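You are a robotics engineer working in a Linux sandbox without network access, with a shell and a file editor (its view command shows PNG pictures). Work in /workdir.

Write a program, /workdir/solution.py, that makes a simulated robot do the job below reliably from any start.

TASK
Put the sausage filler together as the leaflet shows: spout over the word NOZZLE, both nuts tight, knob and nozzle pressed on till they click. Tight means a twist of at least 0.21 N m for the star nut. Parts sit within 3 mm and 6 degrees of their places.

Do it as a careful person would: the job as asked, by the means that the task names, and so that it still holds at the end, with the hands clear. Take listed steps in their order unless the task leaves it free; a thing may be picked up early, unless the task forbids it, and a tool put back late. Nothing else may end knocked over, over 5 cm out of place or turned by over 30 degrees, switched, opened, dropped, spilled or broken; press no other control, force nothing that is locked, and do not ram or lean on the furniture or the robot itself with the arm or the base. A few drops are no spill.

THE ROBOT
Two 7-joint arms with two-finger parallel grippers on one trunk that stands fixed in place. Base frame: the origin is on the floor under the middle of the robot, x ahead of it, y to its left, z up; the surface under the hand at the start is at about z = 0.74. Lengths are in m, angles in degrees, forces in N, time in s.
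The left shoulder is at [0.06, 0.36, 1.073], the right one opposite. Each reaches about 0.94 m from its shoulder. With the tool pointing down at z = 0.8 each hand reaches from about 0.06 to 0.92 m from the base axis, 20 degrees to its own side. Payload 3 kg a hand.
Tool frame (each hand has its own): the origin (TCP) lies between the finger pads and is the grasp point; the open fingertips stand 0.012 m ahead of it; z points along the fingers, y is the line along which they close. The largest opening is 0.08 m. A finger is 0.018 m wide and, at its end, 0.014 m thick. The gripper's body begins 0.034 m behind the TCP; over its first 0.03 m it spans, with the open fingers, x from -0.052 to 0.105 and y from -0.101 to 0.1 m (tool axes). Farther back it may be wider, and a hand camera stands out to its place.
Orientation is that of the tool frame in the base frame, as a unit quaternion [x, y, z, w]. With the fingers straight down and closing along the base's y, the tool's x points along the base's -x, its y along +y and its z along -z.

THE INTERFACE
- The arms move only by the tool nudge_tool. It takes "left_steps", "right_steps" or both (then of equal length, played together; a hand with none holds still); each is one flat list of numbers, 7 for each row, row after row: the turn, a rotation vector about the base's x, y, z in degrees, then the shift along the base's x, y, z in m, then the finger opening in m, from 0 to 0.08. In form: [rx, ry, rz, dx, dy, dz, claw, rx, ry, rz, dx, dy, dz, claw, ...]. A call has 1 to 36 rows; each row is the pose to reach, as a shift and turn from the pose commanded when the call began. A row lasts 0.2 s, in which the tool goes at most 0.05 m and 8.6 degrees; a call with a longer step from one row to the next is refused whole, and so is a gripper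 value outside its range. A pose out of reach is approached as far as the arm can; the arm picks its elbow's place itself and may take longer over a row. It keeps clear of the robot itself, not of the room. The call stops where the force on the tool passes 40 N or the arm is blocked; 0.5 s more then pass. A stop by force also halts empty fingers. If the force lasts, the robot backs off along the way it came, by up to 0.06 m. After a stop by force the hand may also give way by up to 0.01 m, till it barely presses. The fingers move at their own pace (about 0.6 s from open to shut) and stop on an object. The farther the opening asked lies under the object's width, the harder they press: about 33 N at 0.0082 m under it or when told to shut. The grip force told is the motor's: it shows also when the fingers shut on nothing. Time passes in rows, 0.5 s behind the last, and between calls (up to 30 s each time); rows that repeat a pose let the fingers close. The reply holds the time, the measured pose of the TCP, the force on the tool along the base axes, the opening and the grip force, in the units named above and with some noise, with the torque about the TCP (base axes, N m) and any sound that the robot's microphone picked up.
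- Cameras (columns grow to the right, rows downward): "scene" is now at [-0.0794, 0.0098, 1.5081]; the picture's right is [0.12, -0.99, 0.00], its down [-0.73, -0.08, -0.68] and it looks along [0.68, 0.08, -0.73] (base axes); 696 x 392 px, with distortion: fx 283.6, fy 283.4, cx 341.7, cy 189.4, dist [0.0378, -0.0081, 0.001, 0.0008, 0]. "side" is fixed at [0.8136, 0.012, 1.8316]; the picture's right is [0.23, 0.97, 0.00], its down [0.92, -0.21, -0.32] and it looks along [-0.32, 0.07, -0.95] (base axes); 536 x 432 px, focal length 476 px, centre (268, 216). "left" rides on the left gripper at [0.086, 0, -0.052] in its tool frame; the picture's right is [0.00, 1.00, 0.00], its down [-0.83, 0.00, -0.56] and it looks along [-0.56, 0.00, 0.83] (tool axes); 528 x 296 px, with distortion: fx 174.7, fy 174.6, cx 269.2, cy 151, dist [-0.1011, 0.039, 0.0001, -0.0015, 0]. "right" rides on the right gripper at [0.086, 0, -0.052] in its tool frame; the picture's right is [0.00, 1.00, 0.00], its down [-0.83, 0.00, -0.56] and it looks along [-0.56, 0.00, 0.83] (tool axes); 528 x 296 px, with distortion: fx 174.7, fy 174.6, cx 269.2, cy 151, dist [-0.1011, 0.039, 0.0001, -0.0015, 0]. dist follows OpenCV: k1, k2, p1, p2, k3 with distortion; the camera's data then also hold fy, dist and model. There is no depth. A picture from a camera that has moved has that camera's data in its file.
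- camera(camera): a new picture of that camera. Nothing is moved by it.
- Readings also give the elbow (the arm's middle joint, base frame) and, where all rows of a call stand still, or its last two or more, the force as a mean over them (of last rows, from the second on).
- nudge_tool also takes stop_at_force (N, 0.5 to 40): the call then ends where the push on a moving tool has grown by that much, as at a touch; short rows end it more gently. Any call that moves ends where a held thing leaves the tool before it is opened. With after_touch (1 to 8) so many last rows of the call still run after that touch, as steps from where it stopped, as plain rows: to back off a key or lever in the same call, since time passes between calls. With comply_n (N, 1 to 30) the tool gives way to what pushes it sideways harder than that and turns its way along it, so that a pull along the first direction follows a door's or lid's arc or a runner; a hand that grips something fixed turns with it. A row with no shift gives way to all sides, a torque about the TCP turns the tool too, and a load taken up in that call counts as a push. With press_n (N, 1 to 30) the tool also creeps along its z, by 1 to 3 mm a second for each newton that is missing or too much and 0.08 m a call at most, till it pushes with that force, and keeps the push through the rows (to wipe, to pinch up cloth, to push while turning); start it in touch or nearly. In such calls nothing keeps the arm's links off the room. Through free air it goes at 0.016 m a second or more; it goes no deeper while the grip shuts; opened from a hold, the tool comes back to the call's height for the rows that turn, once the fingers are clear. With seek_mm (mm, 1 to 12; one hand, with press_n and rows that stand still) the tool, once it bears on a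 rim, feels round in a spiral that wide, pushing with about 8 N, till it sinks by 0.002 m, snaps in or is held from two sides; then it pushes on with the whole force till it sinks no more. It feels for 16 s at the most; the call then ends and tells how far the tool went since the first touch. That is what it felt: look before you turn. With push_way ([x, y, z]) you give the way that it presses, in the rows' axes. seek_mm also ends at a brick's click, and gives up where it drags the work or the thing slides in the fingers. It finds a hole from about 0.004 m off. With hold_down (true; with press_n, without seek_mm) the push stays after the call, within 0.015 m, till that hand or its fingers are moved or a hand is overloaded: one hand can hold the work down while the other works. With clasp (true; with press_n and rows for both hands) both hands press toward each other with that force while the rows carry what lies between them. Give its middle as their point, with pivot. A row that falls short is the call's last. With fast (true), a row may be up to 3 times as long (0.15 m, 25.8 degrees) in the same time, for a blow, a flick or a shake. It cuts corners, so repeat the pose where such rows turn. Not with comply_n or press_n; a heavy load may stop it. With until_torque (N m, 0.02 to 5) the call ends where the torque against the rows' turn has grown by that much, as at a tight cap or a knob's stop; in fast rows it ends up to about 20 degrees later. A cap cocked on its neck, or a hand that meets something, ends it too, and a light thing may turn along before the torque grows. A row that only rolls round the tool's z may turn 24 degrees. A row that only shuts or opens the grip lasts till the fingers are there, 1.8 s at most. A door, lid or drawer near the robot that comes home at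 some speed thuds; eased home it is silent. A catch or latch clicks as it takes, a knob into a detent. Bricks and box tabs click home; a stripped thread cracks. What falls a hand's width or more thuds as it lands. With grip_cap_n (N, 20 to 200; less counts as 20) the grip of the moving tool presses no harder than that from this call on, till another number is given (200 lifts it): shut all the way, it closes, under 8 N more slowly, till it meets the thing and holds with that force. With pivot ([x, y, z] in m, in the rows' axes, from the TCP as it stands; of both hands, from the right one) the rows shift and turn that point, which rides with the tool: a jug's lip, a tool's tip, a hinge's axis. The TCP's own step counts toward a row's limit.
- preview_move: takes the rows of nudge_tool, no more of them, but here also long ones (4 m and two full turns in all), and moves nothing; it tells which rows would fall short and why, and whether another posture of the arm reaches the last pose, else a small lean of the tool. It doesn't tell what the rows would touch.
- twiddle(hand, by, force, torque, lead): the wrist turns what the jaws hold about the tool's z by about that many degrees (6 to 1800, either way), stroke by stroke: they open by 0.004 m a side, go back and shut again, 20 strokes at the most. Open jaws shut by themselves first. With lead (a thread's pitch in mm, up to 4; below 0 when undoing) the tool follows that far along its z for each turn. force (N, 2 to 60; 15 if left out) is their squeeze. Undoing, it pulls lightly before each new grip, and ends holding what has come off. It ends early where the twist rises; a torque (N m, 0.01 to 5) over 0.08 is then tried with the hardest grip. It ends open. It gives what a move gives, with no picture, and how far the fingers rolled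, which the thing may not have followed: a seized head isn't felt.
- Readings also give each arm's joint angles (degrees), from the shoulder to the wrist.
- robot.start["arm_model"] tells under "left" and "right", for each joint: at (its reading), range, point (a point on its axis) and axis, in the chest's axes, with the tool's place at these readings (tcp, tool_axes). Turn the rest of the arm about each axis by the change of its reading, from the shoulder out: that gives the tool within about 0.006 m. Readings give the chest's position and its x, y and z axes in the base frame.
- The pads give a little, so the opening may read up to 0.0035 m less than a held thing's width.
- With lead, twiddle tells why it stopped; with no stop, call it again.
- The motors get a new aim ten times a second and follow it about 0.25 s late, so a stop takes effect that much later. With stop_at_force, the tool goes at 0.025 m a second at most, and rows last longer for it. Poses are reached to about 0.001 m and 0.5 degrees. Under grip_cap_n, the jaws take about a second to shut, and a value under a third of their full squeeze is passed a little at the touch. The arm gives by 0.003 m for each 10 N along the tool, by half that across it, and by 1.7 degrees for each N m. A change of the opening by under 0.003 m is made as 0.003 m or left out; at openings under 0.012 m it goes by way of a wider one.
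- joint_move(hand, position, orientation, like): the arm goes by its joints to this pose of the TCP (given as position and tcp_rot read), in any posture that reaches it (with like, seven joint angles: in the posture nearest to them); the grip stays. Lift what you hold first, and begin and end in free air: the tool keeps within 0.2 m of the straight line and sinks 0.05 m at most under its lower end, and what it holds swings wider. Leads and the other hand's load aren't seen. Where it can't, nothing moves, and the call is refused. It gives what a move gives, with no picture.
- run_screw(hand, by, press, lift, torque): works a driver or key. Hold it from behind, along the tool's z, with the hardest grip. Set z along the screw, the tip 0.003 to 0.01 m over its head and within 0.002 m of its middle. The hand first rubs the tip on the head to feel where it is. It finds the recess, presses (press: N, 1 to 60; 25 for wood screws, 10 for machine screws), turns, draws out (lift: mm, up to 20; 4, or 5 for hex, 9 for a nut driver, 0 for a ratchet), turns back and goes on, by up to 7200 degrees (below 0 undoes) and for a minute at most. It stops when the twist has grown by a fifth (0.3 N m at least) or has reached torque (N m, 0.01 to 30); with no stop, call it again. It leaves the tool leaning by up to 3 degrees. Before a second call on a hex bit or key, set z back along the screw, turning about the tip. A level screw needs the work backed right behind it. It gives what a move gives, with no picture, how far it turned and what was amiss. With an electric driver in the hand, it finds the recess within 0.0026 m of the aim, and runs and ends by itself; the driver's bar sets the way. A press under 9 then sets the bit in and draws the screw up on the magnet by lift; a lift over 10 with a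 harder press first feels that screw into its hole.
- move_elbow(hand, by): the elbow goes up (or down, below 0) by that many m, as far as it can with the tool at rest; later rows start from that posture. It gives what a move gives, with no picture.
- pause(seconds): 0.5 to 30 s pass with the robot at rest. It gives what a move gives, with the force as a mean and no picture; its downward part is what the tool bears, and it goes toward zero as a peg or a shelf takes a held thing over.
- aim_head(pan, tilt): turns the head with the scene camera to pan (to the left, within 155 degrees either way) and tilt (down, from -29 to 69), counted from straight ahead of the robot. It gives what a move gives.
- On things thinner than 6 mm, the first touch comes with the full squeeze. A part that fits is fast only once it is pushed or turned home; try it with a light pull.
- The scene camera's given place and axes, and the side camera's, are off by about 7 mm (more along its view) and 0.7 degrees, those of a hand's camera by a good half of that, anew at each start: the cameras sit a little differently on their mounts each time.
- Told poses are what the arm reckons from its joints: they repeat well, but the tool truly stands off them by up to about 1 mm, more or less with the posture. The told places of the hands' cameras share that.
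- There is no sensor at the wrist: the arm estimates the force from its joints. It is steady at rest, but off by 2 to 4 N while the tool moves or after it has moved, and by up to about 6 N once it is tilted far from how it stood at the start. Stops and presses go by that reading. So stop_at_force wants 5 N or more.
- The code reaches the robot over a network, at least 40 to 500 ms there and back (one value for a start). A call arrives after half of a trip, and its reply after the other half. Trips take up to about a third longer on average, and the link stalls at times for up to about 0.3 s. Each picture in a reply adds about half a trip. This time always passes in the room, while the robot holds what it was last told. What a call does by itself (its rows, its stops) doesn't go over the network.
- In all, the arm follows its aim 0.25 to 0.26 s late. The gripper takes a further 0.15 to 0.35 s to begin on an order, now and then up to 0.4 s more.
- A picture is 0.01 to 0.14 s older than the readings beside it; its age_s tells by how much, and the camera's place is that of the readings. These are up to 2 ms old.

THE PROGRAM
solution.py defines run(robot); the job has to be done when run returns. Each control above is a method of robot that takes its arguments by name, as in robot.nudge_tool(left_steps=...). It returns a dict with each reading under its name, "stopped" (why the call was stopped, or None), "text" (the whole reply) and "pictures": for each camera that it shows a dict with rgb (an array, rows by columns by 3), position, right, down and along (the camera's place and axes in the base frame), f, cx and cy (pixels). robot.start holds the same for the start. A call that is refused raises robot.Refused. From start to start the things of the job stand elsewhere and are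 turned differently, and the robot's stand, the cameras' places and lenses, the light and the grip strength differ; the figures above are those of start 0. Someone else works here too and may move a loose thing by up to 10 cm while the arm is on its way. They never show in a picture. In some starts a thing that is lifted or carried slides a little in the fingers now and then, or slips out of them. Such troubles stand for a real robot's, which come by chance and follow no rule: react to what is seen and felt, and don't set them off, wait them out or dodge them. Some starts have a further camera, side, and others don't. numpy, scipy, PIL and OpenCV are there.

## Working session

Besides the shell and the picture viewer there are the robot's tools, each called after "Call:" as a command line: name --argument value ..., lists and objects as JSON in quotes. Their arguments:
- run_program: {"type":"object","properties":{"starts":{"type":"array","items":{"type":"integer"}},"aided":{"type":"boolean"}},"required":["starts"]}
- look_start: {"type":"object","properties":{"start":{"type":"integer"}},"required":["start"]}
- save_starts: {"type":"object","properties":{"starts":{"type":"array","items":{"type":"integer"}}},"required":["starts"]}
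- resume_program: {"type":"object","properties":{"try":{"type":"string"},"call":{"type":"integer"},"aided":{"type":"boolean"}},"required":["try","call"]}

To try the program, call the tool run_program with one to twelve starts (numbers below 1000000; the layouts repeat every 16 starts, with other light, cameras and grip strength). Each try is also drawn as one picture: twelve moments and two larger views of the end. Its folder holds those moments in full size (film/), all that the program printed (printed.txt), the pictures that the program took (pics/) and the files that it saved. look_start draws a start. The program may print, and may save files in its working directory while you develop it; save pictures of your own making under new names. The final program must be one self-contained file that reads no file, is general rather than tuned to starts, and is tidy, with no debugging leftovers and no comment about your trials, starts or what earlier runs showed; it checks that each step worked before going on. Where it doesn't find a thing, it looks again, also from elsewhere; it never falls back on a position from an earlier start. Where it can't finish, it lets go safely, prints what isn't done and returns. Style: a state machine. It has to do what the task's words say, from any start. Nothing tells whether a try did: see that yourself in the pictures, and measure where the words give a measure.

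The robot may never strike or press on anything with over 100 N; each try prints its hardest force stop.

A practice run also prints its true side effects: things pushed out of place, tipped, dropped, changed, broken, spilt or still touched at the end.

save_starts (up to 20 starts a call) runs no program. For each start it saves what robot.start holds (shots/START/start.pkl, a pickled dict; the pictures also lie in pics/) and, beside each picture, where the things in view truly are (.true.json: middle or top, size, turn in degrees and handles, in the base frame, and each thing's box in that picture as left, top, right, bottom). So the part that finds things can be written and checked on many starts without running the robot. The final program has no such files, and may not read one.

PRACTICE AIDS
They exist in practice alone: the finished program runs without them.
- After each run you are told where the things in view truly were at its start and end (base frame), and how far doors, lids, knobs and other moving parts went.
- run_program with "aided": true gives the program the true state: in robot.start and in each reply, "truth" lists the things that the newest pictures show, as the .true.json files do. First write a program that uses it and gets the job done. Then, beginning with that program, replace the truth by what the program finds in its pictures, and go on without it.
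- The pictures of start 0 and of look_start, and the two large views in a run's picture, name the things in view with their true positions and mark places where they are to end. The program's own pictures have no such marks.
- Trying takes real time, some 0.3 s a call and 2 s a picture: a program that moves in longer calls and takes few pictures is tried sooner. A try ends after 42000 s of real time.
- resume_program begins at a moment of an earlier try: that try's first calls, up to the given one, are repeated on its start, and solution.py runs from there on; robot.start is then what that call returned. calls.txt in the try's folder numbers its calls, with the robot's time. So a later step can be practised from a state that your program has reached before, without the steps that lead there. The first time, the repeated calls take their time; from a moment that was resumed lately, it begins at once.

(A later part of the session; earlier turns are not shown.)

```bash
cd /workdir; cat src/60_job.py
```

```text
# ---------------------------------------------------------------- the job

HOME = 2 * MM
PITCH = 1.25
NUT_GRIP, NUT_OPENING = 23 * MM, 47 * MM
STROKE = 108.0
PINCH_OPENING = 0.05
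MOST_TWIST = 0.7
BRACE, DRAG = 29.0, 8.0
MOST_ROUNDS = 30
# Parts that can be lifted out of their seats without taking another along.
LOOSE_FITS = ("head", "ring", "barrel", "bar")


class State(Enum):
    SURVEY = auto()
    PLAN = auto()
    SEARCH = auto()
    SHOVE = auto()
    PICK = auto()
    SET_DOWN = auto()
    AIM = auto()
    INSERT = auto()
    CHECK = auto()
    PINCH = auto()
    PRESS = auto()
    SCREW = auto()
    RECOVER = auto()
    REVIEW = auto()
    GIVE_UP = auto()
    END = auto()


class Job(Worker):
    """The state machine. Each state is the method of its name and returns the next state."""

    def __init__(self, robot):
        super().__init__(robot)
        self.done = 0
        self.part = self.choice = self.shove_plan = self.helper = self.rotation = self.base_on_stand = None
        self.offered, self.trouble = False, None
        self.clicks, self.felt = 0, NEVER
        self.counts = Counter()

    def run(self):
        state = State.SURVEY
        while state is not State.END:
            try:
                state = getattr(self, state.name.lower())()
            except Exception as trouble:
                print(f"{state.name.lower()}: {trouble}")
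                state, self.trouble = State.RECOVER, trouble

    @property
    def step(self):
        return STEPS[min(self.done, len(STEPS) - 1)]

    def tally(self, *what):
        """Counts one more of these within the present step, and tells how many there have been."""
        self.counts[(self.done, *what)] += 1
        return self.counts[(self.done, *what)]

    # ------------------------------------------------------------ finding and choosing

    def survey(self):
        groups = self.sweep(self.glimpse_stand())
        self.scene = self.take_stock(groups, self.calibrate(groups))
        return State.PLAN

    def plan(self):
        if self.done == len(STEPS):
            return State.REVIEW
        if self.tally("rounds") > MOST_ROUNDS:
            return State.GIVE_UP
        if self.hand.wound:
            self.park(self.hand)
        scene, self.offered = self.scene, False
        parts = self.parts_in_order()
        if scene.stand.sure and parts[0].pose is not None and self.on_its_way(parts[0].pose):
            self.part, self.offered = parts[0], True
            return State.CHECK
        for thing in [scene.stand, *parts]:
            if not thing.sure and (thing in (scene.stand, parts[0]) or self.tally("doubts", id(thing)) <= 4):
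                self.part = thing
                return State.SEARCH
        if self.done == 0:
            for k, part in list(enumerate(parts))[1:]:
                if part.sure and self.counts[0, "settled", k] < 2:
                    self.tally("settled", k)
                    later = self.best_plan(scene.after(STEPS[:k], parts[:k]), STEPS[k], part)
                    state = None if later and later.room >= AMPLE else self.make_room(STEPS[k], part, later)
                    if state:
                        return state
                    self.tally("settled", k)
        self.part, self.choice = parts[0], self.best_plan(scene, self.step, parts[0])
        if self.choice:
            return State.PICK
        return self.make_room(self.step, parts[0]) or self.clear_away(parts[0]) or self.look_again(parts[0])

    def parts_in_order(self):
        """The loose parts, one for each step that is still to come."""
        left = sorted(self.scene.loose, key=lambda thing: 9.0 if thing.pose is None else thing.pose[1, 3] - self.on_its_way(thing.pose))
        parts = []
        for step in STEPS[self.done:]:
            parts.append(next(thing for thing in left if thing.kind == step.kind and thing not in parts))
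        return parts

    def best_plan(self, scene, step, part):
        """Straight into the seat where there is room for that, else by way of a better place on the board."""
        planner = Planner(scene, self.arms, part)
        direct = planner.plan(step, True)
        if direct and direct.cost < 20 and (direct.room >= AMPLE or self.counts[self.done, "moved", id(part)] >= 2):
            return direct
        return max(filter(None, (direct, planner.plan(step, False))), default=None,
                   key=lambda plan: (min(plan.room, AMPLE), -plan.cost + 8 * plan.direct))

    def make_room(self, step, part, later=None):
        """The state that brings an awkward part to a better place now, or None."""
        planner = Planner(self.scene, self.arms, part)
        self.part, self.choice = part, planner.plan(step, False)
        room = self.choice.room if self.choice else 0.0
        if part.kind == "nozzle" and room < AMPLE and self.tally("shoves") <= 8:
            self.shove_plan = planner.shove()
            if self.shove_plan:
                return State.SHOVE
        return State.PICK if room > (later.room + MM if later else 0) else None

    def clear_away(self, part):
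        """The state that moves the part's nearest neighbour out of the way, or None."""
        near = [thing for thing in self.scene.loose if thing is not part and thing.sure and flat(thing.middle - part.middle) < 0.14]
        for thing in sorted(near, key=lambda thing: flat(thing.middle - part.middle)):
            self.part, self.choice = thing, Planner(self.scene, self.arms, thing).plan(None, False)
            if self.choice:
                return State.PICK
        return None

    def look_again(self, part):
        """For a part that seems to offer no hold: it may lie a little otherwise than was thought."""
        self.part, part.sure = part, False
        return State.SEARCH if self.tally("no hold") <= 3 else State.GIVE_UP

    def search(self):
        """Looks for the part where it was, then all over the place; takes the best find if none is clear."""
        part, scene, finds = self.part, self.scene, []
        if part is scene.stand:
            return State.PLAN if self.refind_stand() or self.tally("lost stand") < 3 else State.GIVE_UP
        for widely in (False, True, True):
            if widely:
                self.look_everywhere(part, [place for _, place in finds[1:] if place is not None])
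            finds.append((self.look_closely(part), part.pose))
            if finds[-1][0] > 1.5 * SEEN:
                break
        score, part.pose = max(finds, key=lambda found: found[0])
        part.sure = score > SEEN
        if not part.sure:
            part.pose = scene.stand.pose
            scene.drop(part)
        return State.PLAN if part.sure or self.tally("lost", id(part)) < 3 else State.GIVE_UP

    # ------------------------------------------------------------ handling loose parts

    def come_over(self, arm, grasp, opening):
        """Brings the hand to just over its pose on the part, looking on the way; False if things have changed."""
        part, views = self.part, []
        for height in (None, HOVER, 0.025):
            tool = part.pose @ grasp
            if height is None:
                self.travel(arm, raised(tool, max(self.scene.loose_top() + 0.03 - tool[2, 3], 0.1)), opening)
            else:
                self.go(arm, raised(tool, height), step=0.02)
            views.append(arm.look())
            if height is None:
                doubts = sum(not thing.sure for thing in self.scene.loose)
                self.notice_changes(views[0], part)
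                if sum(not thing.sure for thing in self.scene.loose) > doubts and self.tally("changes") <= 2:
                    return False
                if part.kind == "head" and abs(spout_turn(part.pose, views, self.scene.others(part))) > 20 and self.tally("turned") <= 2:
                    part.sure = False
                    return False
            if not self.follow(part, views[-2:], 0.15 if height == 0.025 else 0.28, self.counts[self.done, "eluded", id(part)] < 3):
                self.tally("eluded", id(part))
                return False
        self.counts[self.done, "eluded", id(part)] = 0
        return True

    def shove(self):
        """Pushes the lying part along: by an end with the shut fingers, or bearing on it with an open one."""
        _, arm, tool, opening, shift = self.shove_plan
        part = self.part
        behind = inverse(part.pose) @ tool
        if not self.come_over(arm, behind, opening):
            return State.PLAN
        tool, part.sure = part.pose @ behind, False
        self.edge_to(arm, raised(tool, 0.02))
        touched = self.feel(arm, raised(tool, -5 * MM if opening else 0), step=2.5 * MM)
        if arm.position[2] < tool[2, 3] + 3 * MM:
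            start = arm.pose
            if opening:
                arm.play([start] * 6 + arm.path([shifted(start, shift)], 3 * MM), press_n=DRAG, push_way=[0.0, 0.0, -1.0])
            else:
                self.feel(arm, raised(shifted(start, shift), touched * MM), 6, 4 * MM)
            part.pose = shifted(part.pose, (arm.position - start[:3, 3] - unit(shift) * RUN_UP) * (1, 1, 0))
            self.go(arm, shifted(arm.pose, EZ * 6 * MM if opening else -unit(shift) * 4 * MM), step=3 * MM)
        self.go(arm, raised(arm.pose, HOVER), step=0.015)
        self.counts[self.done, "settled", len(STEPS) - 1] = 0
        return State.SEARCH

    def pick(self):
        arm, grasp, part = self.choice.arm, self.choice.grasp, self.part
        part.failed.append((arm, part.pose @ grasp.pose))
        if not self.come_over(arm, grasp.pose, min(grasp.width + PLAY, OPEN)):
            part.failed.pop()
            return State.PLAN
        tool = part.pose @ grasp.pose
        self.edge_to(arm, raised(tool, 0.025))
        if self.feel(arm, tool, step=2.5 * MM):
            if arm.position[2] > tool[2, 3] + 2 * MM:
                raise Setback(f"the fingers met something on their way to the {part.kind}")
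            self.go(arm, raised(arm.pose, MM))
        arm.grip(0.0)
        if arm.opening > grasp.width + 6 * MM:
            arm.grip(0.0)
        if not 0.4 * grasp.width < arm.opening < grasp.width + 6 * MM:
            raise Setback(f"the fingers didn't shut on the {part.kind}")
        self.load = load = Load(arm, part, held_by(grasp._replace(pose=inverse(part.pose) @ arm.pose)))
        stuck = self.feel(arm, raised(arm.pose, 0.04), 11, 5 * MM)
        if stuck or self.see_load(arm.look()) < SEEN:
            self.land(load.source)
            raise Setback(f"the {part.kind} doesn't come up")
        return State.AIM if self.choice.direct else State.SET_DOWN

    def set_down(self):
        """Sets the held part on a free place, else back where it was, else on whatever is under it."""
        load, arm = self.load, self.load.arm
        planner = Planner(self.scene, self.arms, load.part)
        spots = planner.spots()
        self.tally("moved", id(load.part))
        load.landings += 1
        tool = planner.put_down(arm, load.held, load.width, spots)[1] if load.landings == 1 else None
        if tool is not None:
            self.travel(arm, raised(tool, HOVER))
            for last in (False, True):
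                self.see_load(arm.look())
                better = planner.put_down(arm, load.held, load.width, spots)[1]
                if better is not None and turn_between(better, tool) < 20 and flat(better[:3, 3] - tool[:3, 3]) < 0.03:
                    tool = better
                if not last:
                    self.go(arm, raised(tool, 0.02), step=0.015)
            load.part.failed = load.part.failed[:-1] if not self.choice.direct else load.part.failed
        elif load.landings <= 2:
            tool = load.source
            self.travel(arm, raised(tool, 0.03))
        else:
            tool = raised(arm.pose, self.scene.table_top - arm.position[2])
        self.land(tool)
        return State.PLAN

    def land(self, tool):
        """Lowers the held part till it bears on something, about at this pose of the hand, and lets it go."""
        arm, part = self.load.arm, self.load.part
        self.feel(arm, raised(tool, -8 * MM), 6, 2 * MM)
        self.go(arm, raised(arm.pose, 0.7 * MM))
        part.sure = False
        self.let_go()

    # ------------------------------------------------------------ fitting

    def tool_for(self, out):
        """The tool's pose that has the held part this far out of its seat."""
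        seat = self.scene.seat(self.step)
        return aligned(self.step.kind, shifted(seat, seat[:3, 2] * out), self.load.held, self.rotation)

    def way_left(self, place):
        """How far a part at this place still has to go in."""
        return (inverse(self.scene.seat(self.step)) @ place)[2, 3]

    def on_its_way(self, place):
        """Whether a part at this place sits in its seat or squarely on the way into it."""
        step, off = self.step, inverse(self.scene.seat(self.step)) @ place
        return bool(flat(off[:3, 3]) < (0.015 if step.kind == "plunger" else 6 * MM) and -6 * MM < off[2, 3] < step.clear + 2 * MM
                    and angle(off[:3, 2], EZ) < (14 if step.kind == "bar" else 10) and (step.kind != "head" or abs(heading(off[:3, 0])) < 12))

    def see_seat(self, views):
        """Refines the held part from the newest view, and its seat from all the views since the stand last moved."""
        scene = self.scene
        self.see_load(views[-1])
        before, base = scene.stand.pose, scene.base(self.step)
        base.pose = before @ self.base_on_stand
        shown = self.track_stand(views[-1:], False)
        if len(views) == 1 and not shown:
            raise Setback("the stand isn't where it was")
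        if shown and flat(scene.stand.pose[:3, 3] - before[:3, 3]) > 4 * MM:
            del views[:-1]
        self.track_stand(views, False)
        scene.stand.sure = True
        if base is not scene.stand:
            base.pose = fit(base.shape, base.pose, views, leeway([0.3 * MM, 0.3 * MM, 0.05 * MM], [0.05, 0.05, 0.7]),
                            scene.others(base), (2, 1.5, 1.2))

    def aim(self):
        """Carries the part to just short of its seat, looking at both first from beside and then on the way down."""
        step, load, arm = self.step, self.load, self.load.arm
        planner = Planner(self.scene, self.arms, load.part)
        tool = planner.seating(arm, step, load.held)[1]
        if tool is None or self.tally("aims") % 4 == 0:
            return State.SET_DOWN
        self.rotation = tool[:3, :3]
        self.base_on_stand = inverse(self.scene.stand.pose) @ self.scene.base(step).pose
        over = self.tool_for(step.clear + 0.015)
        watch = raised(over, 0.05) if step.kind == "nozzle" else planner.lookout(arm, over, load.held)
        if not self.helper:
            self.travel(arm, watch)
        views = [arm.look()]
        self.see_seat(views)
        if step.kind == "nozzle":
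            self.brace()
            self.edge_to(arm, watch)
            views.append(arm.look())
< truncated lines 319-366 >
...     self.see_load(arm.look())
        if step.kind == "ring":
            self.go(arm, raised(arm.pose, MM))
        self.let_go(-arm.pose[:3, 2])
        return State.CHECK

    def seek_in(self, way):
        """Takes the part through the seat's mouth, feeling round for it if need be; tells whether it went in."""
        step, load, arm = self.step, self.load, self.load.arm
        entered = max(step.mouth - 2.5 * MM, step.short + 3 * MM)
        self.feel(arm, self.tool_for(step.short - 4 * MM))
        if self.way_left(load.pose) < entered:
            return step.kind != "bar" or self.lies_level()
        arm.push(8, way, seek_mm=4)
        self.mind_load()
        arm.relax(way)
        self.see_load(arm.look())
        left = self.way_left(load.pose)
        if left < entered and not step.push:
            self.feel(arm, shifted(arm.pose, way * max(left - step.short + 4 * MM, MM)))
        return left < entered and (step.kind != "bar" or self.lies_level())

    def lies_level(self):
        """Whether the held bar is still level. It turns in the fingers if its far hole misses the rod."""
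        self.see_load(self.load.arm.look())
        return self.load.part.tilt < 4

    def hop_in(self, way):
        """The same for the long plunger, which would tip in the fingers if it were rubbed on the rim."""
        step, load, arm = self.step, self.load, self.load.arm
        for aside in [np.zeros(3)] + [level(degrees) * 1.7 * MM for degrees in (0, 180, 60, 240, 120, 300)]:
            self.edge_to(arm, shifted(self.tool_for(step.mouth + 3 * MM), aside))
            self.feel(arm, shifted(self.tool_for(step.mouth - 0.012), aside))
            if self.way_left(load.pose) > step.mouth - 6 * MM:
                arm.push(step.push, way, 1.0)
                self.mind_load()
                arm.relax(way)
            if self.way_left(load.pose) < step.mouth - 6 * MM:
                return True
            self.go(arm, raised(arm.pose, 5 * MM))
            self.see_load(arm.look())
        return False

    def push_home(self, arm, force, way, left):
        """Presses on till the part clicks or goes no farther."""
        start, clicks = arm.position, self.rig.clicks
        for _ in range(10):
            before = arm.position
            arm.push(force, way, 2.0 if left > 0.02 else 1.0)
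            self.mind_load()
            if self.rig.clicks > clicks or (arm.position - before) @ way < 0.7 * MM or (arm.position - start) @ way > left + 5 * MM:
                break
        arm.relax(way)

    def locate(self, step, part, views):
        """The part's place on its way into its seat, or where the hand left it, and how well it shows there."""
        seat, others = self.scene.seat(step), self.scene.others(part)
        shape = SHAPES["rod"] if part.kind == "plunger" else part.shape

        def shown(place):
            """Bright steel is known by its edges alone; of the plunger's rod, the more that stands out, the more it counts."""
            if part.kind == "plunger":
                bare, seated = (sum(len(outline_in(view, shape, t, others, 240)[0]) + 1 for view in views) for t in (place, seat))
                return SEEN + (0.8 * agreement(shape, place, views, others) - SEEN) * bare / seated
            if part.kind == "barrel":
                return 0.47 * agreement(shape, place, views, others)
            return merit(part.kind, place, views, others, 0.5)

        spins = range(0, 72, 9) if step.kind == "nut" else [0]
        guesses = [spun(shifted(seat, seat[:3, 2] * out), spin) for out in np.arange(0, step.clear + MM, 2 * MM) for spin in spins]
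        prior = leeway([MM, MM, 2 * MM], [2, 2, 4], seat[:3, :3])
        places = [fit(shape, guess, views, prior, others, (3, 2, 1.5, 1.2)) for guess in (max(guesses, key=shown), part.pose)]
        in_line, left_there = ((place, shown(place)) for place in places)
        return left_there if left_there[1] > 1.15 * in_line[1] else in_line

    def check(self):
        """Sees where the part came to rest: in its seat, on its way in, or elsewhere."""
        step, part, scene = self.step, self.part, self.scene
        views = [self.hand.look()]
        self.unbrace()
        views += self.views_of(apply(scene.seat(step), part.shape.cloud), part, 2)
        if not self.track_stand(views):
            return State.PLAN
        place, score = self.locate(step, part, views)
        part.sure = score > SEEN
        if part.sure:
            part.pose, part.fell = place, False
        elif not part.fell:
            scene.drop(part)
        if not (part.sure and self.on_its_way(place)):
            return State.PLAN
        if step.kind == "nut":
            return State.SCREW
        seat = scene.seat(step)
        off = inverse(seat) @ place
        left = min(off[2, 3], self.felt)
        if step.kind in ("knob", "nozzle"):
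            home = self.rig.clicks > self.clicks and left < 2 * HOME
        else:
            home = left < (4 * HOME if step.kind == "ring" else HOME) and angle(off[:3, 2], EZ) < 4
        if not home:
            if self.tally("presses") % 4:
                return State.PRESS
            if left > 3 * MM or angle(off[:3, 2], EZ) > 6:
                self.choice = step.kind in LOOSE_FITS and self.best_plan(scene, step, part)
                self.offered, self.felt = False, NEVER
                return State.PICK if self.choice else State.GIVE_UP
        part.pose = spun(seat @ pose(off[:3, 3] * (1, 1, 0) * (step.base == "stand")), heading(off[:3, 0]))
        unsettled = self.done < 4 and self.counts[self.done, "setbacks"] + self.counts[self.done, "aims"] > 1
        return State.PINCH if step.kind == "head" or unsettled and self.tally("pinches") <= 2 else self.advance()

    def pinch(self):
        """Brings the spout right over the word by shutting the fingers on it, which turns the head in its seat."""
        scene, first = self.scene, self.step.kind == "head"
        head = self.part if first else scene.fitted[1]
        straight = pose(head.pose[:3, 3], scene.stand.pose[:3, :3])
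        planner = Planner(scene, self.arms, head)
        ways = [(planner.strain(arm, tool, PINCH_OPENING) + 2 * (arm is not self.hand) + abs(tilt) / 15, arm, tool)
                for arm in self.arms for yaw, tilt in ((0, 0), (0, 12), (180, 0), (180, 12), (0, -45))
                for tool in [straight @ at_mm(-49, 0, 21.5, attitude(yaw, tilt))]]
        cost, arm, tool = min(ways, key=lambda way: way[0])
        if cost == NEVER:
            return first and self.clear_away(head) or self.advance()
        self.travel(arm, raised(tool, 0.04), PINCH_OPENING)
        self.edge_to(arm, raised(tool, 0.025))
        self.edge_to(arm, tool)
        arm.grip(0.0)
        width = arm.opening
        arm.grip(PINCH_OPENING)
        self.go(arm, raised(tool, 0.045), step=0.015)
        if 0.012 < width < 0.023:
            head.pose = straight
        elif first:
            head.sure = False
            return State.PLAN
        return self.advance()

    def advance(self):
        self.scene.loose.remove(self.part)
        self.scene.fitted.append(self.part)
        self.done, self.clicks, self.felt = self.done + 1, self.rig.clicks, NEVER
        self.scene.struck_at = self.scene.board_top
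        return State.PLAN

    def press(self):
        """Presses the part home with the fingertips."""
        step, scene = self.step, self.scene
        bearing = Planner(scene, self.arms, self.part).bearing(step)
        if bearing is None:
            return State.CHECK
        arm, tool, opening = bearing
        way = -scene.seat(step)[:3, 2]
        self.travel(arm, shifted(tool, -way * 0.015), opening)
        if step.kind == "nozzle":
            self.brace()
        if self.feel(arm, shifted(tool, way * 0.01)):
            self.push_home(arm, min(step.push + 6, 30), way, self.way_left(self.part.pose))
            if step.kind != "nozzle":
                self.felt = self.way_left(shifted(self.part.pose, arm.position - tool[:3, 3]))
        self.go(arm, shifted(arm.pose, -way * 0.015), raised(shifted(arm.pose, -way * 0.015), 0.04), step=0.01)
        return State.CHECK

    # ------------------------------------------------------------ the nuts

    def twiddle(self, arm, degrees):
        self.rig.call("twiddle", hand=arm.side, by=float(degrees), lead=PITCH)
        arm.claw = arm.opening

    def see_nut(self, arm, nut):
        """How far the nut's foot stands over the bar, and how the nut is turned on the stand."""
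        scene, view = self.scene, arm.look()
        others = scene.others(nut)
        guess = search(nut.shape, [spun(nut.pose, spin) for spin in range(0, 72, 6)], [view],
                       lattice((MM, MM), (MM, MM), (3 * MM, 0.5 * MM)), others)[0]
        nut.pose = fit(nut.shape, guess, [view], leeway([0.4 * MM, 0.4 * MM, 2 * MM], [0.3, 0.3, 5]), others, (2, 1.5, 1.2))
        if merit("nut", nut.pose, [view], others) < 0.7 * SEEN or not self.track_stand([view], False):
            raise Setback("the nut doesn't show on its rod")
        return self.way_left(nut.pose), heading((inverse(scene.stand.pose) @ nut.pose)[:3, 0])

    def stroke_start(self, arm, nut):
        """The pose on the nut from which a stroke keeps the fingers away from the plunger's rod."""
        return pose(nut.pose[:3, 3] + EZ * NUT_GRIP, self.scene.stand.pose[:3, :3] @ attitude(STROKE / 2 - 90 * arm.sign))

    def reach_round(self, nut):
        """Brings the open fingers round the nut; gives the arm."""
        arm = min(self.arms, key=lambda arm: arm.awkwardness(self.stroke_start(arm, nut)) + (arm is not self.hand))
        self.travel(arm, raised(self.stroke_start(arm, nut), 0.04), NUT_OPENING)
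        self.see_nut(arm, nut)
        self.edge_to(arm, raised(self.stroke_start(arm, nut), 0.02))
        self.edge_to(arm, self.stroke_start(arm, nut))
        return arm

    def run_down(self, nut):
        """Screws the nut down till it stands just over the bar."""
        arm = self.reach_round(nut)
        for _ in range(8):
            left = self.see_nut(arm, nut)[0]
            if left < MM:
                return self.go(arm, raised(arm.pose, 0.04), step=0.015)
            self.go(arm, self.stroke_start(arm, nut), claw=NUT_OPENING)
            self.twiddle(arm, np.clip((left / MM - 0.6) / PITCH * 360, 90, 720))
            nut.pose = pose([*nut.pose[:2, 3], arm.position[2] - NUT_GRIP], nut.pose[:3, :3])
        raise Setback("the nut doesn't run down")

    def tighten(self, nut):
        """Gives the nut a few strokes with the hardest grip, as long as it follows them; tells whether it turned at all."""
        arm = self.reach_round(nut)
        spin, strokes = self.see_nut(arm, nut)[1], 0
        while strokes < 3:
            start, before = self.stroke_start(arm, nut), spin
            self.go(arm, start, within=0.5 * MM, claw=NUT_OPENING)
            arm.grip(0.0)
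            stopped = arm.move(raised(spun(start, STROKE), -PITCH * MM * STROKE / 360), spin=6, until_torque=MOST_TWIST)
            arm.grip(NUT_OPENING)
            left, spin = self.see_nut(arm, nut)
            if stopped or abs(wrap(spin - before, PERIOD["nut"])) < 10:
                if left > 3 * MM:
                    raise Setback("the nut jams over the bar")
                break
            strokes += 1
        self.go(arm, raised(arm.pose, 0.04), step=0.015)
        return strokes > 0

    def screw(self):
        """The first nut stops short of the bar, which it would tilt; then both are tightened by turns till neither gives."""
        self.run_down(self.part)
        nuts = [thing for thing in self.scene.fitted if thing.kind == "nut"] + [self.part]
        if len(nuts) == 1:
            return self.advance()
        firm = 0
        for nut in nuts * 7:
            firm = 0 if self.tighten(nut) else firm + 1
            if firm == 2:
                return self.advance()
        return State.GIVE_UP

    # ------------------------------------------------------------ trouble and the end

    def recover(self):
        if self.tally("setbacks") > 12:
            return State.GIVE_UP
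        if self.scene is None:
            return State.SURVEY
        if self.load and not self.come_out():
            return State.SET_DOWN
        self.come_clear()
        if self.offered or self.part and self.part.fell and flat(self.part.pose[:3, 3] - self.scene.seat(self.step)[:3, 3]) < 0.04:
            return State.CHECK
        if self.part in self.scene.loose and not isinstance(self.trouble, OutOfReach):
            self.part.sure = False
        return State.PLAN

    def come_out(self):
        """Lets the held part go if it is through its seat's mouth, and tells so; else draws it back into free air."""
        self.mind_load()
        load = self.load
        if self.offered and self.on_its_way(load.pose) and self.way_left(load.pose) < self.step.mouth - 3 * MM:
            self.let_go(-load.arm.pose[:3, 2])
            return True
        way = self.scene.seat(self.step)[:3, 2] if self.offered else EZ
        self.offered = False
        self.feel(load.arm, shifted(load.arm.pose, way * 0.025), 15, 5 * MM)
        self.unbrace()
        return False

    def come_clear(self):
        """Lifts the empty hand that is at work, opening it first if it is shut on something."""
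        arm = self.hand
        if arm.opening > arm.claw + 3 * MM and not isinstance(self.trouble, Slip):
            arm.grip(arm.opening + 0.012)
        if arm.position[2] < self.scene.rods_cleared + 0.06:
            self.feel(arm, raised(arm.pose, 0.045), 15, 5 * MM)
        self.unbrace()

    def review(self):
        """With the hands clear, sees that the parts on the outside are still in their seats."""
        scene = self.scene
        views = self.views_of(np.vstack([apply(thing.pose, thing.shape.cloud) for thing in scene.fitted[-5:]]), None, 3)
        self.track_stand(views)
        amiss = []
        for step, part in list(zip(STEPS, scene.fitted[1:]))[-4:]:
            place, score = self.locate(step, part, views)
            if score < 0.7 * SEEN or np.linalg.norm(place[:3, 3] - scene.seat(step)[:3, 3]) > 4 * MM:
                amiss.append(step.name)
        for arm in self.arms:
            self.park(arm)
        print("Not seen in place: " + ", ".join(amiss) + "." if amiss else "The sausage filler is put together.")
        return State.END

    def give_up(self):
        print("Not done: " + ", ".join(step.name for step in STEPS[self.done:]) + ".")
        for _ in range(4 if self.scene else 0):
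            try:
                if self.load and not self.come_out():
                    self.set_down()
                self.come_clear()
                for arm in self.arms:
                    self.park(arm)
                break
            except Exception as trouble:
                print(f"give_up: {trouble}")
        return State.END


def run(robot):
    Job(robot).run()
```

```bash
cd /workdir; sed -n 316,370p src/60_job.py; cat src/45_plan.py
```

```text
            self.brace()
            self.edge_to(arm, watch)
            views.append(arm.look())
            self.see_seat(views)
        else:
            self.go(arm, raised(self.tool_for(step.clear + 0.015), watch[2, 3] - over[2, 3]), step=5 * MM, stop_at_force=10)
        for out in (step.clear + 0.01, step.clear + 4 * MM):
            self.edge_to(arm, self.tool_for(out))
            views.append(arm.look())
            self.see_seat(views)
        return State.INSERT

    def brace(self):
        """Has the free hand hold the filler down by its knob, so that it doesn't slide off."""
        if not self.helper:
            busy = self.hand
            knob = next(thing for thing in self.scene.fitted if thing.kind == "knob")
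            bearing = Planner(self.scene, [self.other(busy)], knob, [busy]).bearing(STEPS[-2])
            if bearing:
                self.helper, tool, opening = bearing
                self.travel(self.helper, raised(tool, 0.02), opening, [busy])
                self.feel(self.helper, raised(tool, -5 * MM))
                self.helper.push(BRACE, -EZ, hold_down=True)

    def unbrace(self):
        if self.helper:
            helper, self.helper = self.helper, None
            helper.relax(-EZ)
            self.go(helper, raised(helper.pose, 0.04), step=0.015)
            self.park(helper, [self.other(helper)])

    def insert(self):
        step, load, arm = self.step, self.load, self.load.arm
        way = -self.scene.seat(step)[:3, 2]
        self.edge_to(arm, self.tool_for(step.clear + 3 * MM))
        if step.clear > step.mouth:
            self.feel(arm, self.tool_for(step.mouth + 3 * MM), step=3 * MM)
        self.offered, self.felt = True, NEVER
        load.part.failed = []
        if not (self.hop_in(way) if step.kind == "plunger" else self.seek_in(way)):
            self.go(arm, shifted(arm.pose, -way * (step.clear + 0.015 - self.way_left(load.pose))), step=5 * MM)
            self.offered = False
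            return State.AIM
        if step.push:
            self.push_home(arm, step.push, way, self.way_left(load.pose))
        if self.helper:
            self.helper.relax(-EZ)
        if step.kind == "nut":
            self.twiddle(arm, 360)
        elif step.push:
            self.see_load(arm.look())
        if step.kind == "ring":
            self.go(arm, raised(arm.pose, MM))
        self.let_go(-arm.pose[:3, 2])
        return State.CHECK
# ---------------------------------------------------------------- steps and grips

# A part's seat on its base. Along its way in, counted back from the seat: where it is clear of everything,
# where it enters and where the hand lets go; and the push (N) that seats it.
Step = namedtuple("Step", "name kind base seat clear mouth short push")
STEPS = [
    Step("outlet head", "head", "stand", at_mm(0, 0, 16), 12 * MM, 4 * MM, 0, 8),
    Step("sealing ring", "ring", "head", at_mm(0, 0, 33.5), 14 * MM, 14 * MM, 12.5 * MM, 0),
    Step("barrel", "barrel", "head", at_mm(0, 0, 38.5), 9 * MM, 9 * MM, 0, 14),
    Step("plunger", "plunger", "barrel", at_mm(0, 0, 0), 105 * MM, 105 * MM, 0, 28),
    Step("cross bar", "bar", "stand", at_mm(0, 0, 159.5), 62 * MM, 29 * MM, 0, 0),
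    Step("guide bush", "bush", "plunger", at_mm(0, 0, 107), 60 * MM, 60 * MM, 0, 22),
    Step("right star nut", "nut", "stand", at_mm(0, -ROD_Y, 171.5), 17 * MM, 17 * MM, 7.3 * MM, 0),
    Step("left star nut", "nut", "stand", at_mm(0, ROD_Y, 171.5), 17 * MM, 17 * MM, 7.3 * MM, 0),
    Step("knob", "knob", "plunger", at_mm(0, 0, 154.3), 13 * MM, 13 * MM, 0, 28),
    Step("nozzle", "nozzle", "head", at_mm(-40, 0, 18.5, turn(EY, -90)), 16 * MM, 16 * MM, 0, 28),
]

# In mm: the height on the part's axis that the pads take, how far the TCP stays behind it,
# how far it lies aside along the closing line, and the part's width there.
Grip = namedtuple("Grip", "height back aside width")
GRIPS = {"head": Grip(43, 5, 32.5, 5), "ring": Grip(5, 9.5, 26.5, 7), "barrel": Grip(95, 3, 0, 60),
         "plunger": Grip(158, 2, 0, 10), "bar": Grip(8, 7, 0, 36), "bush": Grip(18, 9, 0, 28), "nut": Grip(15, 8, 0, 31),
         "knob": Grip(20.5, 2, 0, 43), "nozzle": Grip(19.5, 4, 0, 26)}
RIGHTING_GRIPS = {"head": [Grip(40, 0, 0, 69)], "plunger": [Grip(42, 0, 0, 10)], "bush": [Grip(15, 0, 0, 28)],
                  "nozzle": [GRIPS["nozzle"], Grip(44, 0, 0, 19), Grip(58, 0, 0, 16)]}
# In mm: the height on the part at which the fingertips can press it home, and their opening for that.
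BEARINGS = {"head": (47, 52), "ring": (5, 25), "barrel": (105, 44), "plunger": (167, 0), "bar": (12, 0), "bush": (20, 14),
            "nut": (22, 0), "knob": (30, 0), "nozzle": (85, 0)}
BAR_OFF_CENTRE = 35.0
PLAY = 19 * MM
HOVER = 0.06
AMPLE = 4 * MM
RUN_UP, LONGEST_SHOVE = 7 * MM, 0.05
# Where a fingertip can bear on the lying nozzle's cone: the height and the radius there.
CONE = 30 * MM, 11 * MM
# Nearer to the robot than this, a hand has little room to lean.
CRAMPED_X = 0.42
NEVER = math.inf

Grasp = namedtuple("Grasp", "pose width cost")
Plan = namedtuple("Plan", "cost arm grasp direct room")
Shove = namedtuple("Shove", "cost arm tool opening shift")


def grasp_of(grip, spin, lean=0.0, along=0.0):
    """A grasp, with the tool's pose in the part's frame."""
    tool = spun(np.eye(4), spin) @ at_mm(along, grip.aside, grip.height, attitude(0, lean)) @ at_mm(0, 0, -grip.back)
    return Grasp(tool, grip.width * MM, 0.0)


def all_round(kind, grip, step=15):
    """The grip, on either side for a wall, with the spins from which the part can be taken."""
    spins = (90, -90) if kind == "bar" else range(-90, 270, 36 if kind == "nut" else step)
    return itertools.product(dict.fromkeys([grip, grip._replace(aside=-grip.aside)]), spins)


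def fitting_grasps(part):
    """The grasps with which the part can go straight into its seat."""
    grip = GRIPS[part.kind]
    if part.kind == "nozzle":
        return [grasp_of(grip, heading(part.pose[2, :3]), lean) for lean in (62, 65, 68)] if part.tilt > 60 else []
    if part.tilt > 25:
        return []
    if part.kind == "bar":
        return [grasp_of(grip, spin, lean, BAR_OFF_CENTRE)._replace(cost=lean / 5) for spin in (90, -90) for lean in (0, 10)]
    return [grasp_of(*way, lean) for lean in ((0, 15, -15) if part.kind == "plunger" else (0,)) for way in all_round(part.kind, grip)]


def plumb_grasps(part):
    """Grasps with the hand about upright for a part that leans on something; the pads will turn it square."""
    grasps, grip = [], GRIPS[part.kind]
    for way, lean in itertools.product(all_round(part.kind, grip, 5), (0, 5, -5)):
        grasp = grasp_of(*way)
        pads = apply(grasp.pose, EZ * grip.back * MM)
        tool = turned(grasp.pose, swing(-EZ, -part.pose[2, :3]), pads)
        grasps.append(Grasp(turned(tool, turn(tool[:3, 1], lean), pads), grasp.width, 1 + abs(tool[2, 1]) * 10))
    return grasps


def relay_grasps(part):
    """The grasps with which the part can be stood up or laid down elsewhere."""
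    grasps, up = plumb_grasps(part) if 3 < part.tilt < 50 else [], part.pose[2, :3]
    if part.tilt < 25:
        grip = GRIPS[part.kind]._replace(height=78, width=14) if part.kind == "nozzle" else GRIPS[part.kind]
        variants = [(0, -25), (0, 0), (0, 25)] if part.kind == "bar" else [(0, 0)] if grip.aside else [(0, 0), (20, 0), (-20, 0)]
        if part.kind in ("nut", "knob"):
            grasps += [grasp_of(*way)._replace(cost=3) for way in all_round(part.kind, grip._replace(back=grip.back + 3.5))]
        return grasps + [grasp_of(*way, *variant) for way in all_round(part.kind, grip) for variant in variants]
    for grip, back, spin, lean in itertools.product(RIGHTING_GRIPS.get(part.kind, [GRIPS[part.kind]]), (2, 5, 8), (0, 180),
                                                    (-15, 0, 15, 25, 31, 38, 45, 52)):
        grasp = grasp_of(grip._replace(back=back), heading(up) + spin, (lean - part.tilt) if spin else (part.tilt - lean))
        for skew in (0, -20, 20, -35, 35, -45, 45) if part.kind == "nozzle" and lean < 20 else (0,):
            grasps.append(Grasp(turned(grasp.pose, turn(up, skew), EZ * grip.height * MM),
                                grasp.width + abs(skew) * 0.4 * MM, back / 6 + abs(skew) / 10 + (grip.width < 20)))
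    return grasps


def held_by(grasp):
    """The part's pose in the tool's frame once the pads have turned it square to them."""
    held = inverse(grasp.pose)
    return turned(held, swing(held[:3, 2], held[:3, 2] * (1, 0, 1)), np.zeros(3))


def aligned(kind, seat, held, rotation):
    """The tool's pose that has the held part at its seat, as near to the rotation as the part's symmetry allows."""
    m = seat[:3, :3].T @ rotation @ held[:3, :3]
    spin = math.degrees(math.atan2(m[1, 0] - m[0, 1], m[0, 0] + m[1, 1]))
    if kind in ("head", "bar"):
        spin -= wrap(spin, PERIOD[kind])
    return spun(seat, spin) @ inverse(held)


def load_box(part, held):
    return held @ pose(part.shape.middle), (part.shape.high - part.shape.low) / 2


def ridge(heights):
    """The indices of the corners of a string drawn taut over the heights."""
    corners = []
    for k, height in enumerate(heights):
        while len(corners) > 1 and heights[corners[-1]] < np.interp(corners[-1], (corners[-2], k), (heights[corners[-2]], height)) + 1e-6:
            corners.pop()
        corners.append(k)
    return corners


class Planner:
    """Chooses arms, grips and ways for handling one part, clear of everything else in the scene."""

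    def __init__(self, scene, arms, part=None, busy=()):
        self.scene, self.arms, self.part = scene, arms, part
        rests = [thing for thing in scene.fixtures if part and thing.kind == f"{part.kind} rests" and not part.held
                 and part.tilt < 3 and flat(thing.middle - part.middle) < 0.01]
        self.cloud = np.vstack([scene.cloud(part, *rests), *(wires(arm.boxes(arm.pose, arm.opening)) for arm in busy)])
        self.known = {}

    def room(self, boxes):
        """How far the boxes stay from the things, and from the board and the table."""
        edges = wires(boxes)
        near = np.all((self.cloud > edges.min(0) - 0.05) & (self.cloud < edges.max(0) + 0.05), 1)
        return min(gap(self.cloud[near], boxes), gap(edges, self.scene.walls)), gap(edges, self.scene.floors)

    def strain(self, arm, tool, opening, lift=HOVER):
        """The cost of coming down to this pose: low with room and reach to spare, NEVER without."""
        key = (arm.side, opening, lift, (np.round(tool, 4) + 0.0).tobytes())
            self.known[key] = NEVER
            slack = min(arm.slack(tool), arm.slack(raised(tool, lift)),
                        arm.slack(raised(tool, self.scene.rods_cleared + 0.02 - tool[2, 3])) + 5 * MM)
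            if slack > 0:
                room, floor = self.room(arm.boxes(tool, opening))
                if min(room, floor) > 0.5 * MM:
                    room = min(room, self.room(arm.boxes(raised(tool, 0.03), opening))[0])
                if min(room, floor) > 0.5 * MM:
                    self.known[key] = (20 * MM / min(room + 2 * MM, 20 * MM) + 3 * MM / min(floor + MM, 4 * MM)
                                       + max(0.04 - slack, 0) / 0.015 + arm.awkwardness(tool))

    def pick_cost(self, arm, grasp):
        if gap(self.part.shape.cloud, placed(grasp.pose, HAND_BOXES)) < 2 * MM:
            return NEVER
        tool = self.part.pose @ grasp.pose
        failures = sum(1 if turn_between(tool, tried) < 20 else 0.3 for hand, tried in self.part.failed if hand is arm)
        return (grasp.cost + angle(tool[:3, 2], -EZ) / 15 + 3 * failures
                + self.strain(arm, tool, min(grasp.width + PLAY, OPEN)))

    def seating(self, arm, step, held):
        """The cost and the tool's pose for bringing the part, held like this, into its seat."""
        if step.kind == "nut" and angle(held[:3, 2], -EZ) > 5:
            return NEVER, None
        seat = self.scene.seat(step)
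        seat = shifted(seat, seat[:3, 2] * step.short)
        yaws = [0] if step.kind == "nozzle" else range(0, 360, 15)
        tools = [aligned(step.kind, seat, held, self.scene.stand.pose[:3, :3] @ attitude(yaw)) for yaw in yaws]
        opening = GRIPS[step.kind].width * MM + PLAY * 0.6
        lift = 0.06 if step.kind == "nozzle" else max(step.clear - step.short + 0.02, self.scene.rods_cleared - seat[2, 3])
        return min(((self.strain(arm, tool, opening, lift), tool) for tool in tools), key=lambda found: found[0])

    def spots(self):
        """Places on the board that both arms reach and that have free room round them, the best first."""
        points = apply(self.scene.board, lattice((0.12, 0.02), (0.36, 0.02), (0, 1)))
        room = cKDTree(self.scene.cloud(self.part)[:, :2]).query(points[:, :2])[0]
        reach = [min(arm.slack(pose(point + EZ * 0.1, DOWN)) for arm in self.arms) for point in points]
        worth = (np.minimum(room, 0.08) + np.minimum(self.scene.within_board(points), 0.06) + np.clip(reach, -0.02, 0.03)
                 - 0.03 * np.linalg.norm(points - self.part.middle, axis=1) - 0.3 * np.maximum(CRAMPED_X - points[:, 0], 0))
        chosen = []
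        for k in np.argsort(-worth):
            if room[k] > self.part.shape.high[0] + 0.015 and all(flat(points[k] - other) > 0.08 for other in chosen):
                chosen.append(points[k])
        return chosen[:3]

    def put_down(self, arm, held, width, spots):
        """The cost and the tool's pose for setting the held part on the board: upright, or else lying toward the robot."""
        part, best = self.part, (NEVER, None)
        axis, lying = DOWN @ held[:3, 2], float(np.clip(part.tilt, 60, 95))
        for tilt, extra in [(95, 0)] if part.kind == "nozzle" else [(0, 0), (lying, 12)]:
            wanted = turn(EZ, heading(axis)) @ turn(EY, tilt) @ EZ
            full = angle(axis, wanted)
            for lean, (rank, spot), yaw in itertools.product(
                    sorted({min(full, most) for most in (62, 52, 45, 38, 31, 25)}, reverse=True), enumerate(spots), range(0, 360, 30)):
                if full - lean > (0.1 if part.shape.high[2] > 0.1 else 16):
                    continue
                rotation = turn(EZ, yaw) @ (turn(np.cross(axis, wanted), lean) @ DOWN if lean > 0.1 else DOWN)
                cost = extra + (full - lean) / 4 + lean / 20 + rank / 2 + (angle(rotation @ held[:3, 2], -EX) / 15 if tilt else 0)
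                if cost + 1.7 < best[0]:
                    points = apply(pose(rotation=rotation) @ held, part.shape.cloud)
                    tool = pose(spot - np.r_[(points.min(0) + points.max(0))[:2] / 2, points[:, 2].min()], rotation)
                    if self.room([load_box(part, tool @ held)])[0] > 8 * MM:
                        cost += self.strain(arm, tool, min(width + PLAY, OPEN))
                        best = min(best, (cost, tool), key=lambda found: found[0])
        return best

    def plan(self, step, direct):
        """The cheapest way to take the part up, either to fit it or to set it down better; None where there is none."""
        best = None
        spots = [] if direct else self.spots()
        grasps = fitting_grasps(self.part) if direct else relay_grasps(self.part)
        picks = [(self.pick_cost(arm, grasp), arm, grasp) for arm in self.arms for grasp in grasps]
        for cost, arm, grasp in sorted(picks, key=lambda pick: pick[0]):
            if cost + 2 >= (best.cost if best else NEVER):
                break
            held = held_by(grasp)
            cost += (self.seating(arm, step, held) if direct else self.put_down(arm, held, grasp.width, spots))[0]
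            if cost < (best.cost if best else NEVER):
                room = self.room(arm.boxes(self.part.pose @ grasp.pose, min(grasp.width + PLAY, OPEN)))[0]
                best = Plan(cost, arm, grasp, direct, room)
        return best

    def pushers(self):
        """Ways to push the lying nozzle along: with the shut fingers behind an end, or with one open finger on its cone."""
        part, ways = self.part, []
        floor, axis = apply(part.pose, part.shape.cloud)[:, 2].min(), heading(part.pose[:3, 2])
        for side, skew, lean in itertools.product((90, -90), range(-20, 21, 10), range(-30, 31, 5)):
            cost, rotation, along = abs(skew) / 12 + abs(lean) / 10, attitude(axis + side + skew, lean), level(axis + skew)
            for end, sign in ((0, 1), (part.shape.high[2], -1)):
                tips = np.r_[apply(part.pose, EZ * end)[:2], floor + (3.5 + abs(lean) / 7) * MM] - sign * along * (0.015 + RUN_UP)
                ways.append((cost, pose(tips, rotation) @ pose(-EZ * FINGERTIP), 0.0, sign * level(axis)))
            for opening, roll in itertools.product((0.045, OPEN), (0, 10)):
                centre = apply(part.pose, EZ * CONE[0])
                tool = pose(centre - along * opening / 2, rotation) @ pose(-EZ * (FINGERTIP + CONE[1]))
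                ways.append((cost + 3 + roll / 10, turned(tool, turn(np.cross(along, EZ), roll), centre), opening, -level(axis)))
        return [Shove(cost + self.strain(arm, tool, opening), arm, tool, opening, way)
                for arm in self.arms for cost, tool, opening, way in ways]

    def shove(self):
        """The cheapest push that takes the nozzle from a tight place toward one where it can be gripped, or None."""
        part, best = self.part, Shove(NEVER, None, None, None, None)
        body, things = apply(part.pose, part.shape.cloud), cKDTree(self.cloud)
        grasps = [grasp_of(GRIPS[part.kind], heading(part.pose[2, :3]) + spin, sign * (part.tilt - lean))
                  for spin, sign in ((0, 1), (180, -1)) for lean in (0, 38)]

        def free(shift):
            points = body + shift
            return min(gap(points, self.scene.walls), things.query(points)[0].min(), gap(points + EZ * 6 * MM, self.scene.floors))

        least = min(free(np.zeros(3)), 3 * MM) - 2 * MM
        for push, aside in itertools.product(sorted(self.pushers(), key=lambda push: push.cost)[:100], range(-30, 31, 5)):
            way = turn(EZ, aside) @ push.shift
            for length in np.arange(0.02, 0.3, 0.02):
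                cost = push.cost + abs(aside) / 6 + length / 0.04
                if (cost >= best.cost or free(way * length) < least
                        or self.strain(push.arm, shifted(push.tool, way * length), push.opening) == NEVER):
                    break
                if any(self.strain(arm, shifted(part.pose, way * (length - 0.015)) @ grasp.pose, grasp.width + PLAY) < 6
                       for arm in self.arms for grasp in grasps):
                    best = push._replace(cost=cost, shift=way * (min(length, LONGEST_SHOVE) + RUN_UP))
        return best if best.arm else None

    def bearing(self, step):
        """The arm, its pose and its opening for pressing the part home with the fingertips."""
        height, opening = BEARINGS[step.kind]
        place = self.part.pose
        if step.kind == "nozzle":
            tools = [pose(apply(place, EZ * (height + 9) * MM), attitude(heading(place[:3, 2]) + yaw)) for yaw in (0, 180)]
        else:
            aside = BAR_OFF_CENTRE * (step.kind == "bar")
            tools = [place @ at_mm(0, side * aside, height + FINGERTIP / MM, attitude(yaw))
                     for side in (1, -1) if side * aside * place[2, 1] > -1 for yaw in range(0, 360, 15)]
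        cost, arm, tool = min(((self.strain(arm, tool, opening * MM), arm, tool) for arm in self.arms for tool in tools),
                              key=lambda found: found[0])
        return (arm, tool, opening * MM) if cost < NEVER else None

    def viewpoints(self, points, others, count):
        """An arm and up to so many poses from which it sees the points past the others, from different sides."""
        found, chosen, centre = [], [], points.mean(0)
        lowest = self.scene.unknown_top() + FINGERTIP + 0.015
        for arm, distance, tilt, yaw in itertools.product(self.arms, (0.2, 0.26, 0.33), (5, 30), range(0, 360, 30)):
            tool = looking_at(centre, attitude(yaw, tilt), distance)
            if arm.slack(tool) > 0.015 and tool[2, 3] > lowest:
                share = in_sight(points, apply(tool, CAMERA[:3, 3]), others).mean()
                found += [(distance * 20 + arm.awkwardness(tool) - 5 * share, arm, tool)] * bool(share > 0.1)
        for _, arm, tool in sorted(found, key=lambda view: view[0]):
            ray = apply(tool, CAMERA[:3, 3]) - centre
            if len(chosen) < count and all(hand is arm and angle(ray, other) > 25 for hand, _, other in chosen):
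                if min(self.room(arm.boxes(tool, OPEN))) > 0.03 and self.route(arm, tool):
                    chosen.append((arm, tool, ray))
        return [(arm, tool) for arm, tool, _ in chosen]

    def lookout(self, arm, over, held):
        """The lowest pose beside the one over the seat from which the loaded hand can come straight across."""
        def free(tool):
            boxes = arm.boxes(tool, arm.opening) + placed(tool, [load_box(self.part, held)])
            return arm.slack(tool) > 5 * MM and self.room(boxes)[0] > 8 * MM

        highest = max(self.scene.rods_cleared - (over @ held)[2, 3], 0)
        for rise in [*np.arange(0, highest, 0.015), highest]:
            above = raised(over, rise)
            beside = [shifted(above, unit(over[:3, 1] * (1, 1, 0)) * aside) for aside in (0.06, -0.06)]
            beside = [tool for tool in beside if all(map(free, [tool, *arm.line(tool, above, 0.016)]))]
            if beside:
                return min(beside, key=lambda tool: flat(tool[:3, 3] - arm.position))
        return above

    def route(self, arm, goal, load=()):
        """Waypoints to the goal: up, across as low as there is room, and down. None where there is no such way."""
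        start = arm.pose
        stops = [start] + arm.line(start, goal, 0.03, 12)
        low, least = min(start[2, 3], goal[2, 3]), min(arm.slack(start), 0) - 6 * MM
        if flat(goal[:3, 3] - start[:3, 3]) > 0.06:
            sag = max([FINGERTIP, *(start[2, 3] - wires(placed(start, load))[:, 2] if load else [])])
            low = (self.scene.unknown_top() if load else self.scene.loose_top()) + sag + 0.015

        def height_for(stop):
            best = (6 * MM, None)
            for height in np.arange(low, 1.25, 0.015):
                tool = raised(stop, height - stop[2, 3])
                if arm.slack(tool) > least:
                    room = min(self.room(arm.boxes(tool, max(arm.claw, arm.opening)) + placed(tool, load)))
                    best = max(best, (room, height), key=lambda found: found[0])
                    if room > 0.025:
                        break
            return best[1]

        needs = [height_for(stop) for stop in stops]
        if None in needs:
            return None
        needs = [max(needs[max(k - 1, 0):k + 2]) for k in range(len(needs))]
        needs[0], needs[-1] = max(needs[0], start[2, 3]), max(needs[-1], goal[2, 3])
        corners = ridge(needs)
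        heights = np.interp(range(len(stops)), corners, [needs[k] for k in corners])
        tools = [raised(stop, height - stop[2, 3]) for stop, height in zip(stops, heights)]
        return [tools[k] for k in corners] + [goal] if min(map(arm.slack, tools)) > least - 6 * MM else None
```

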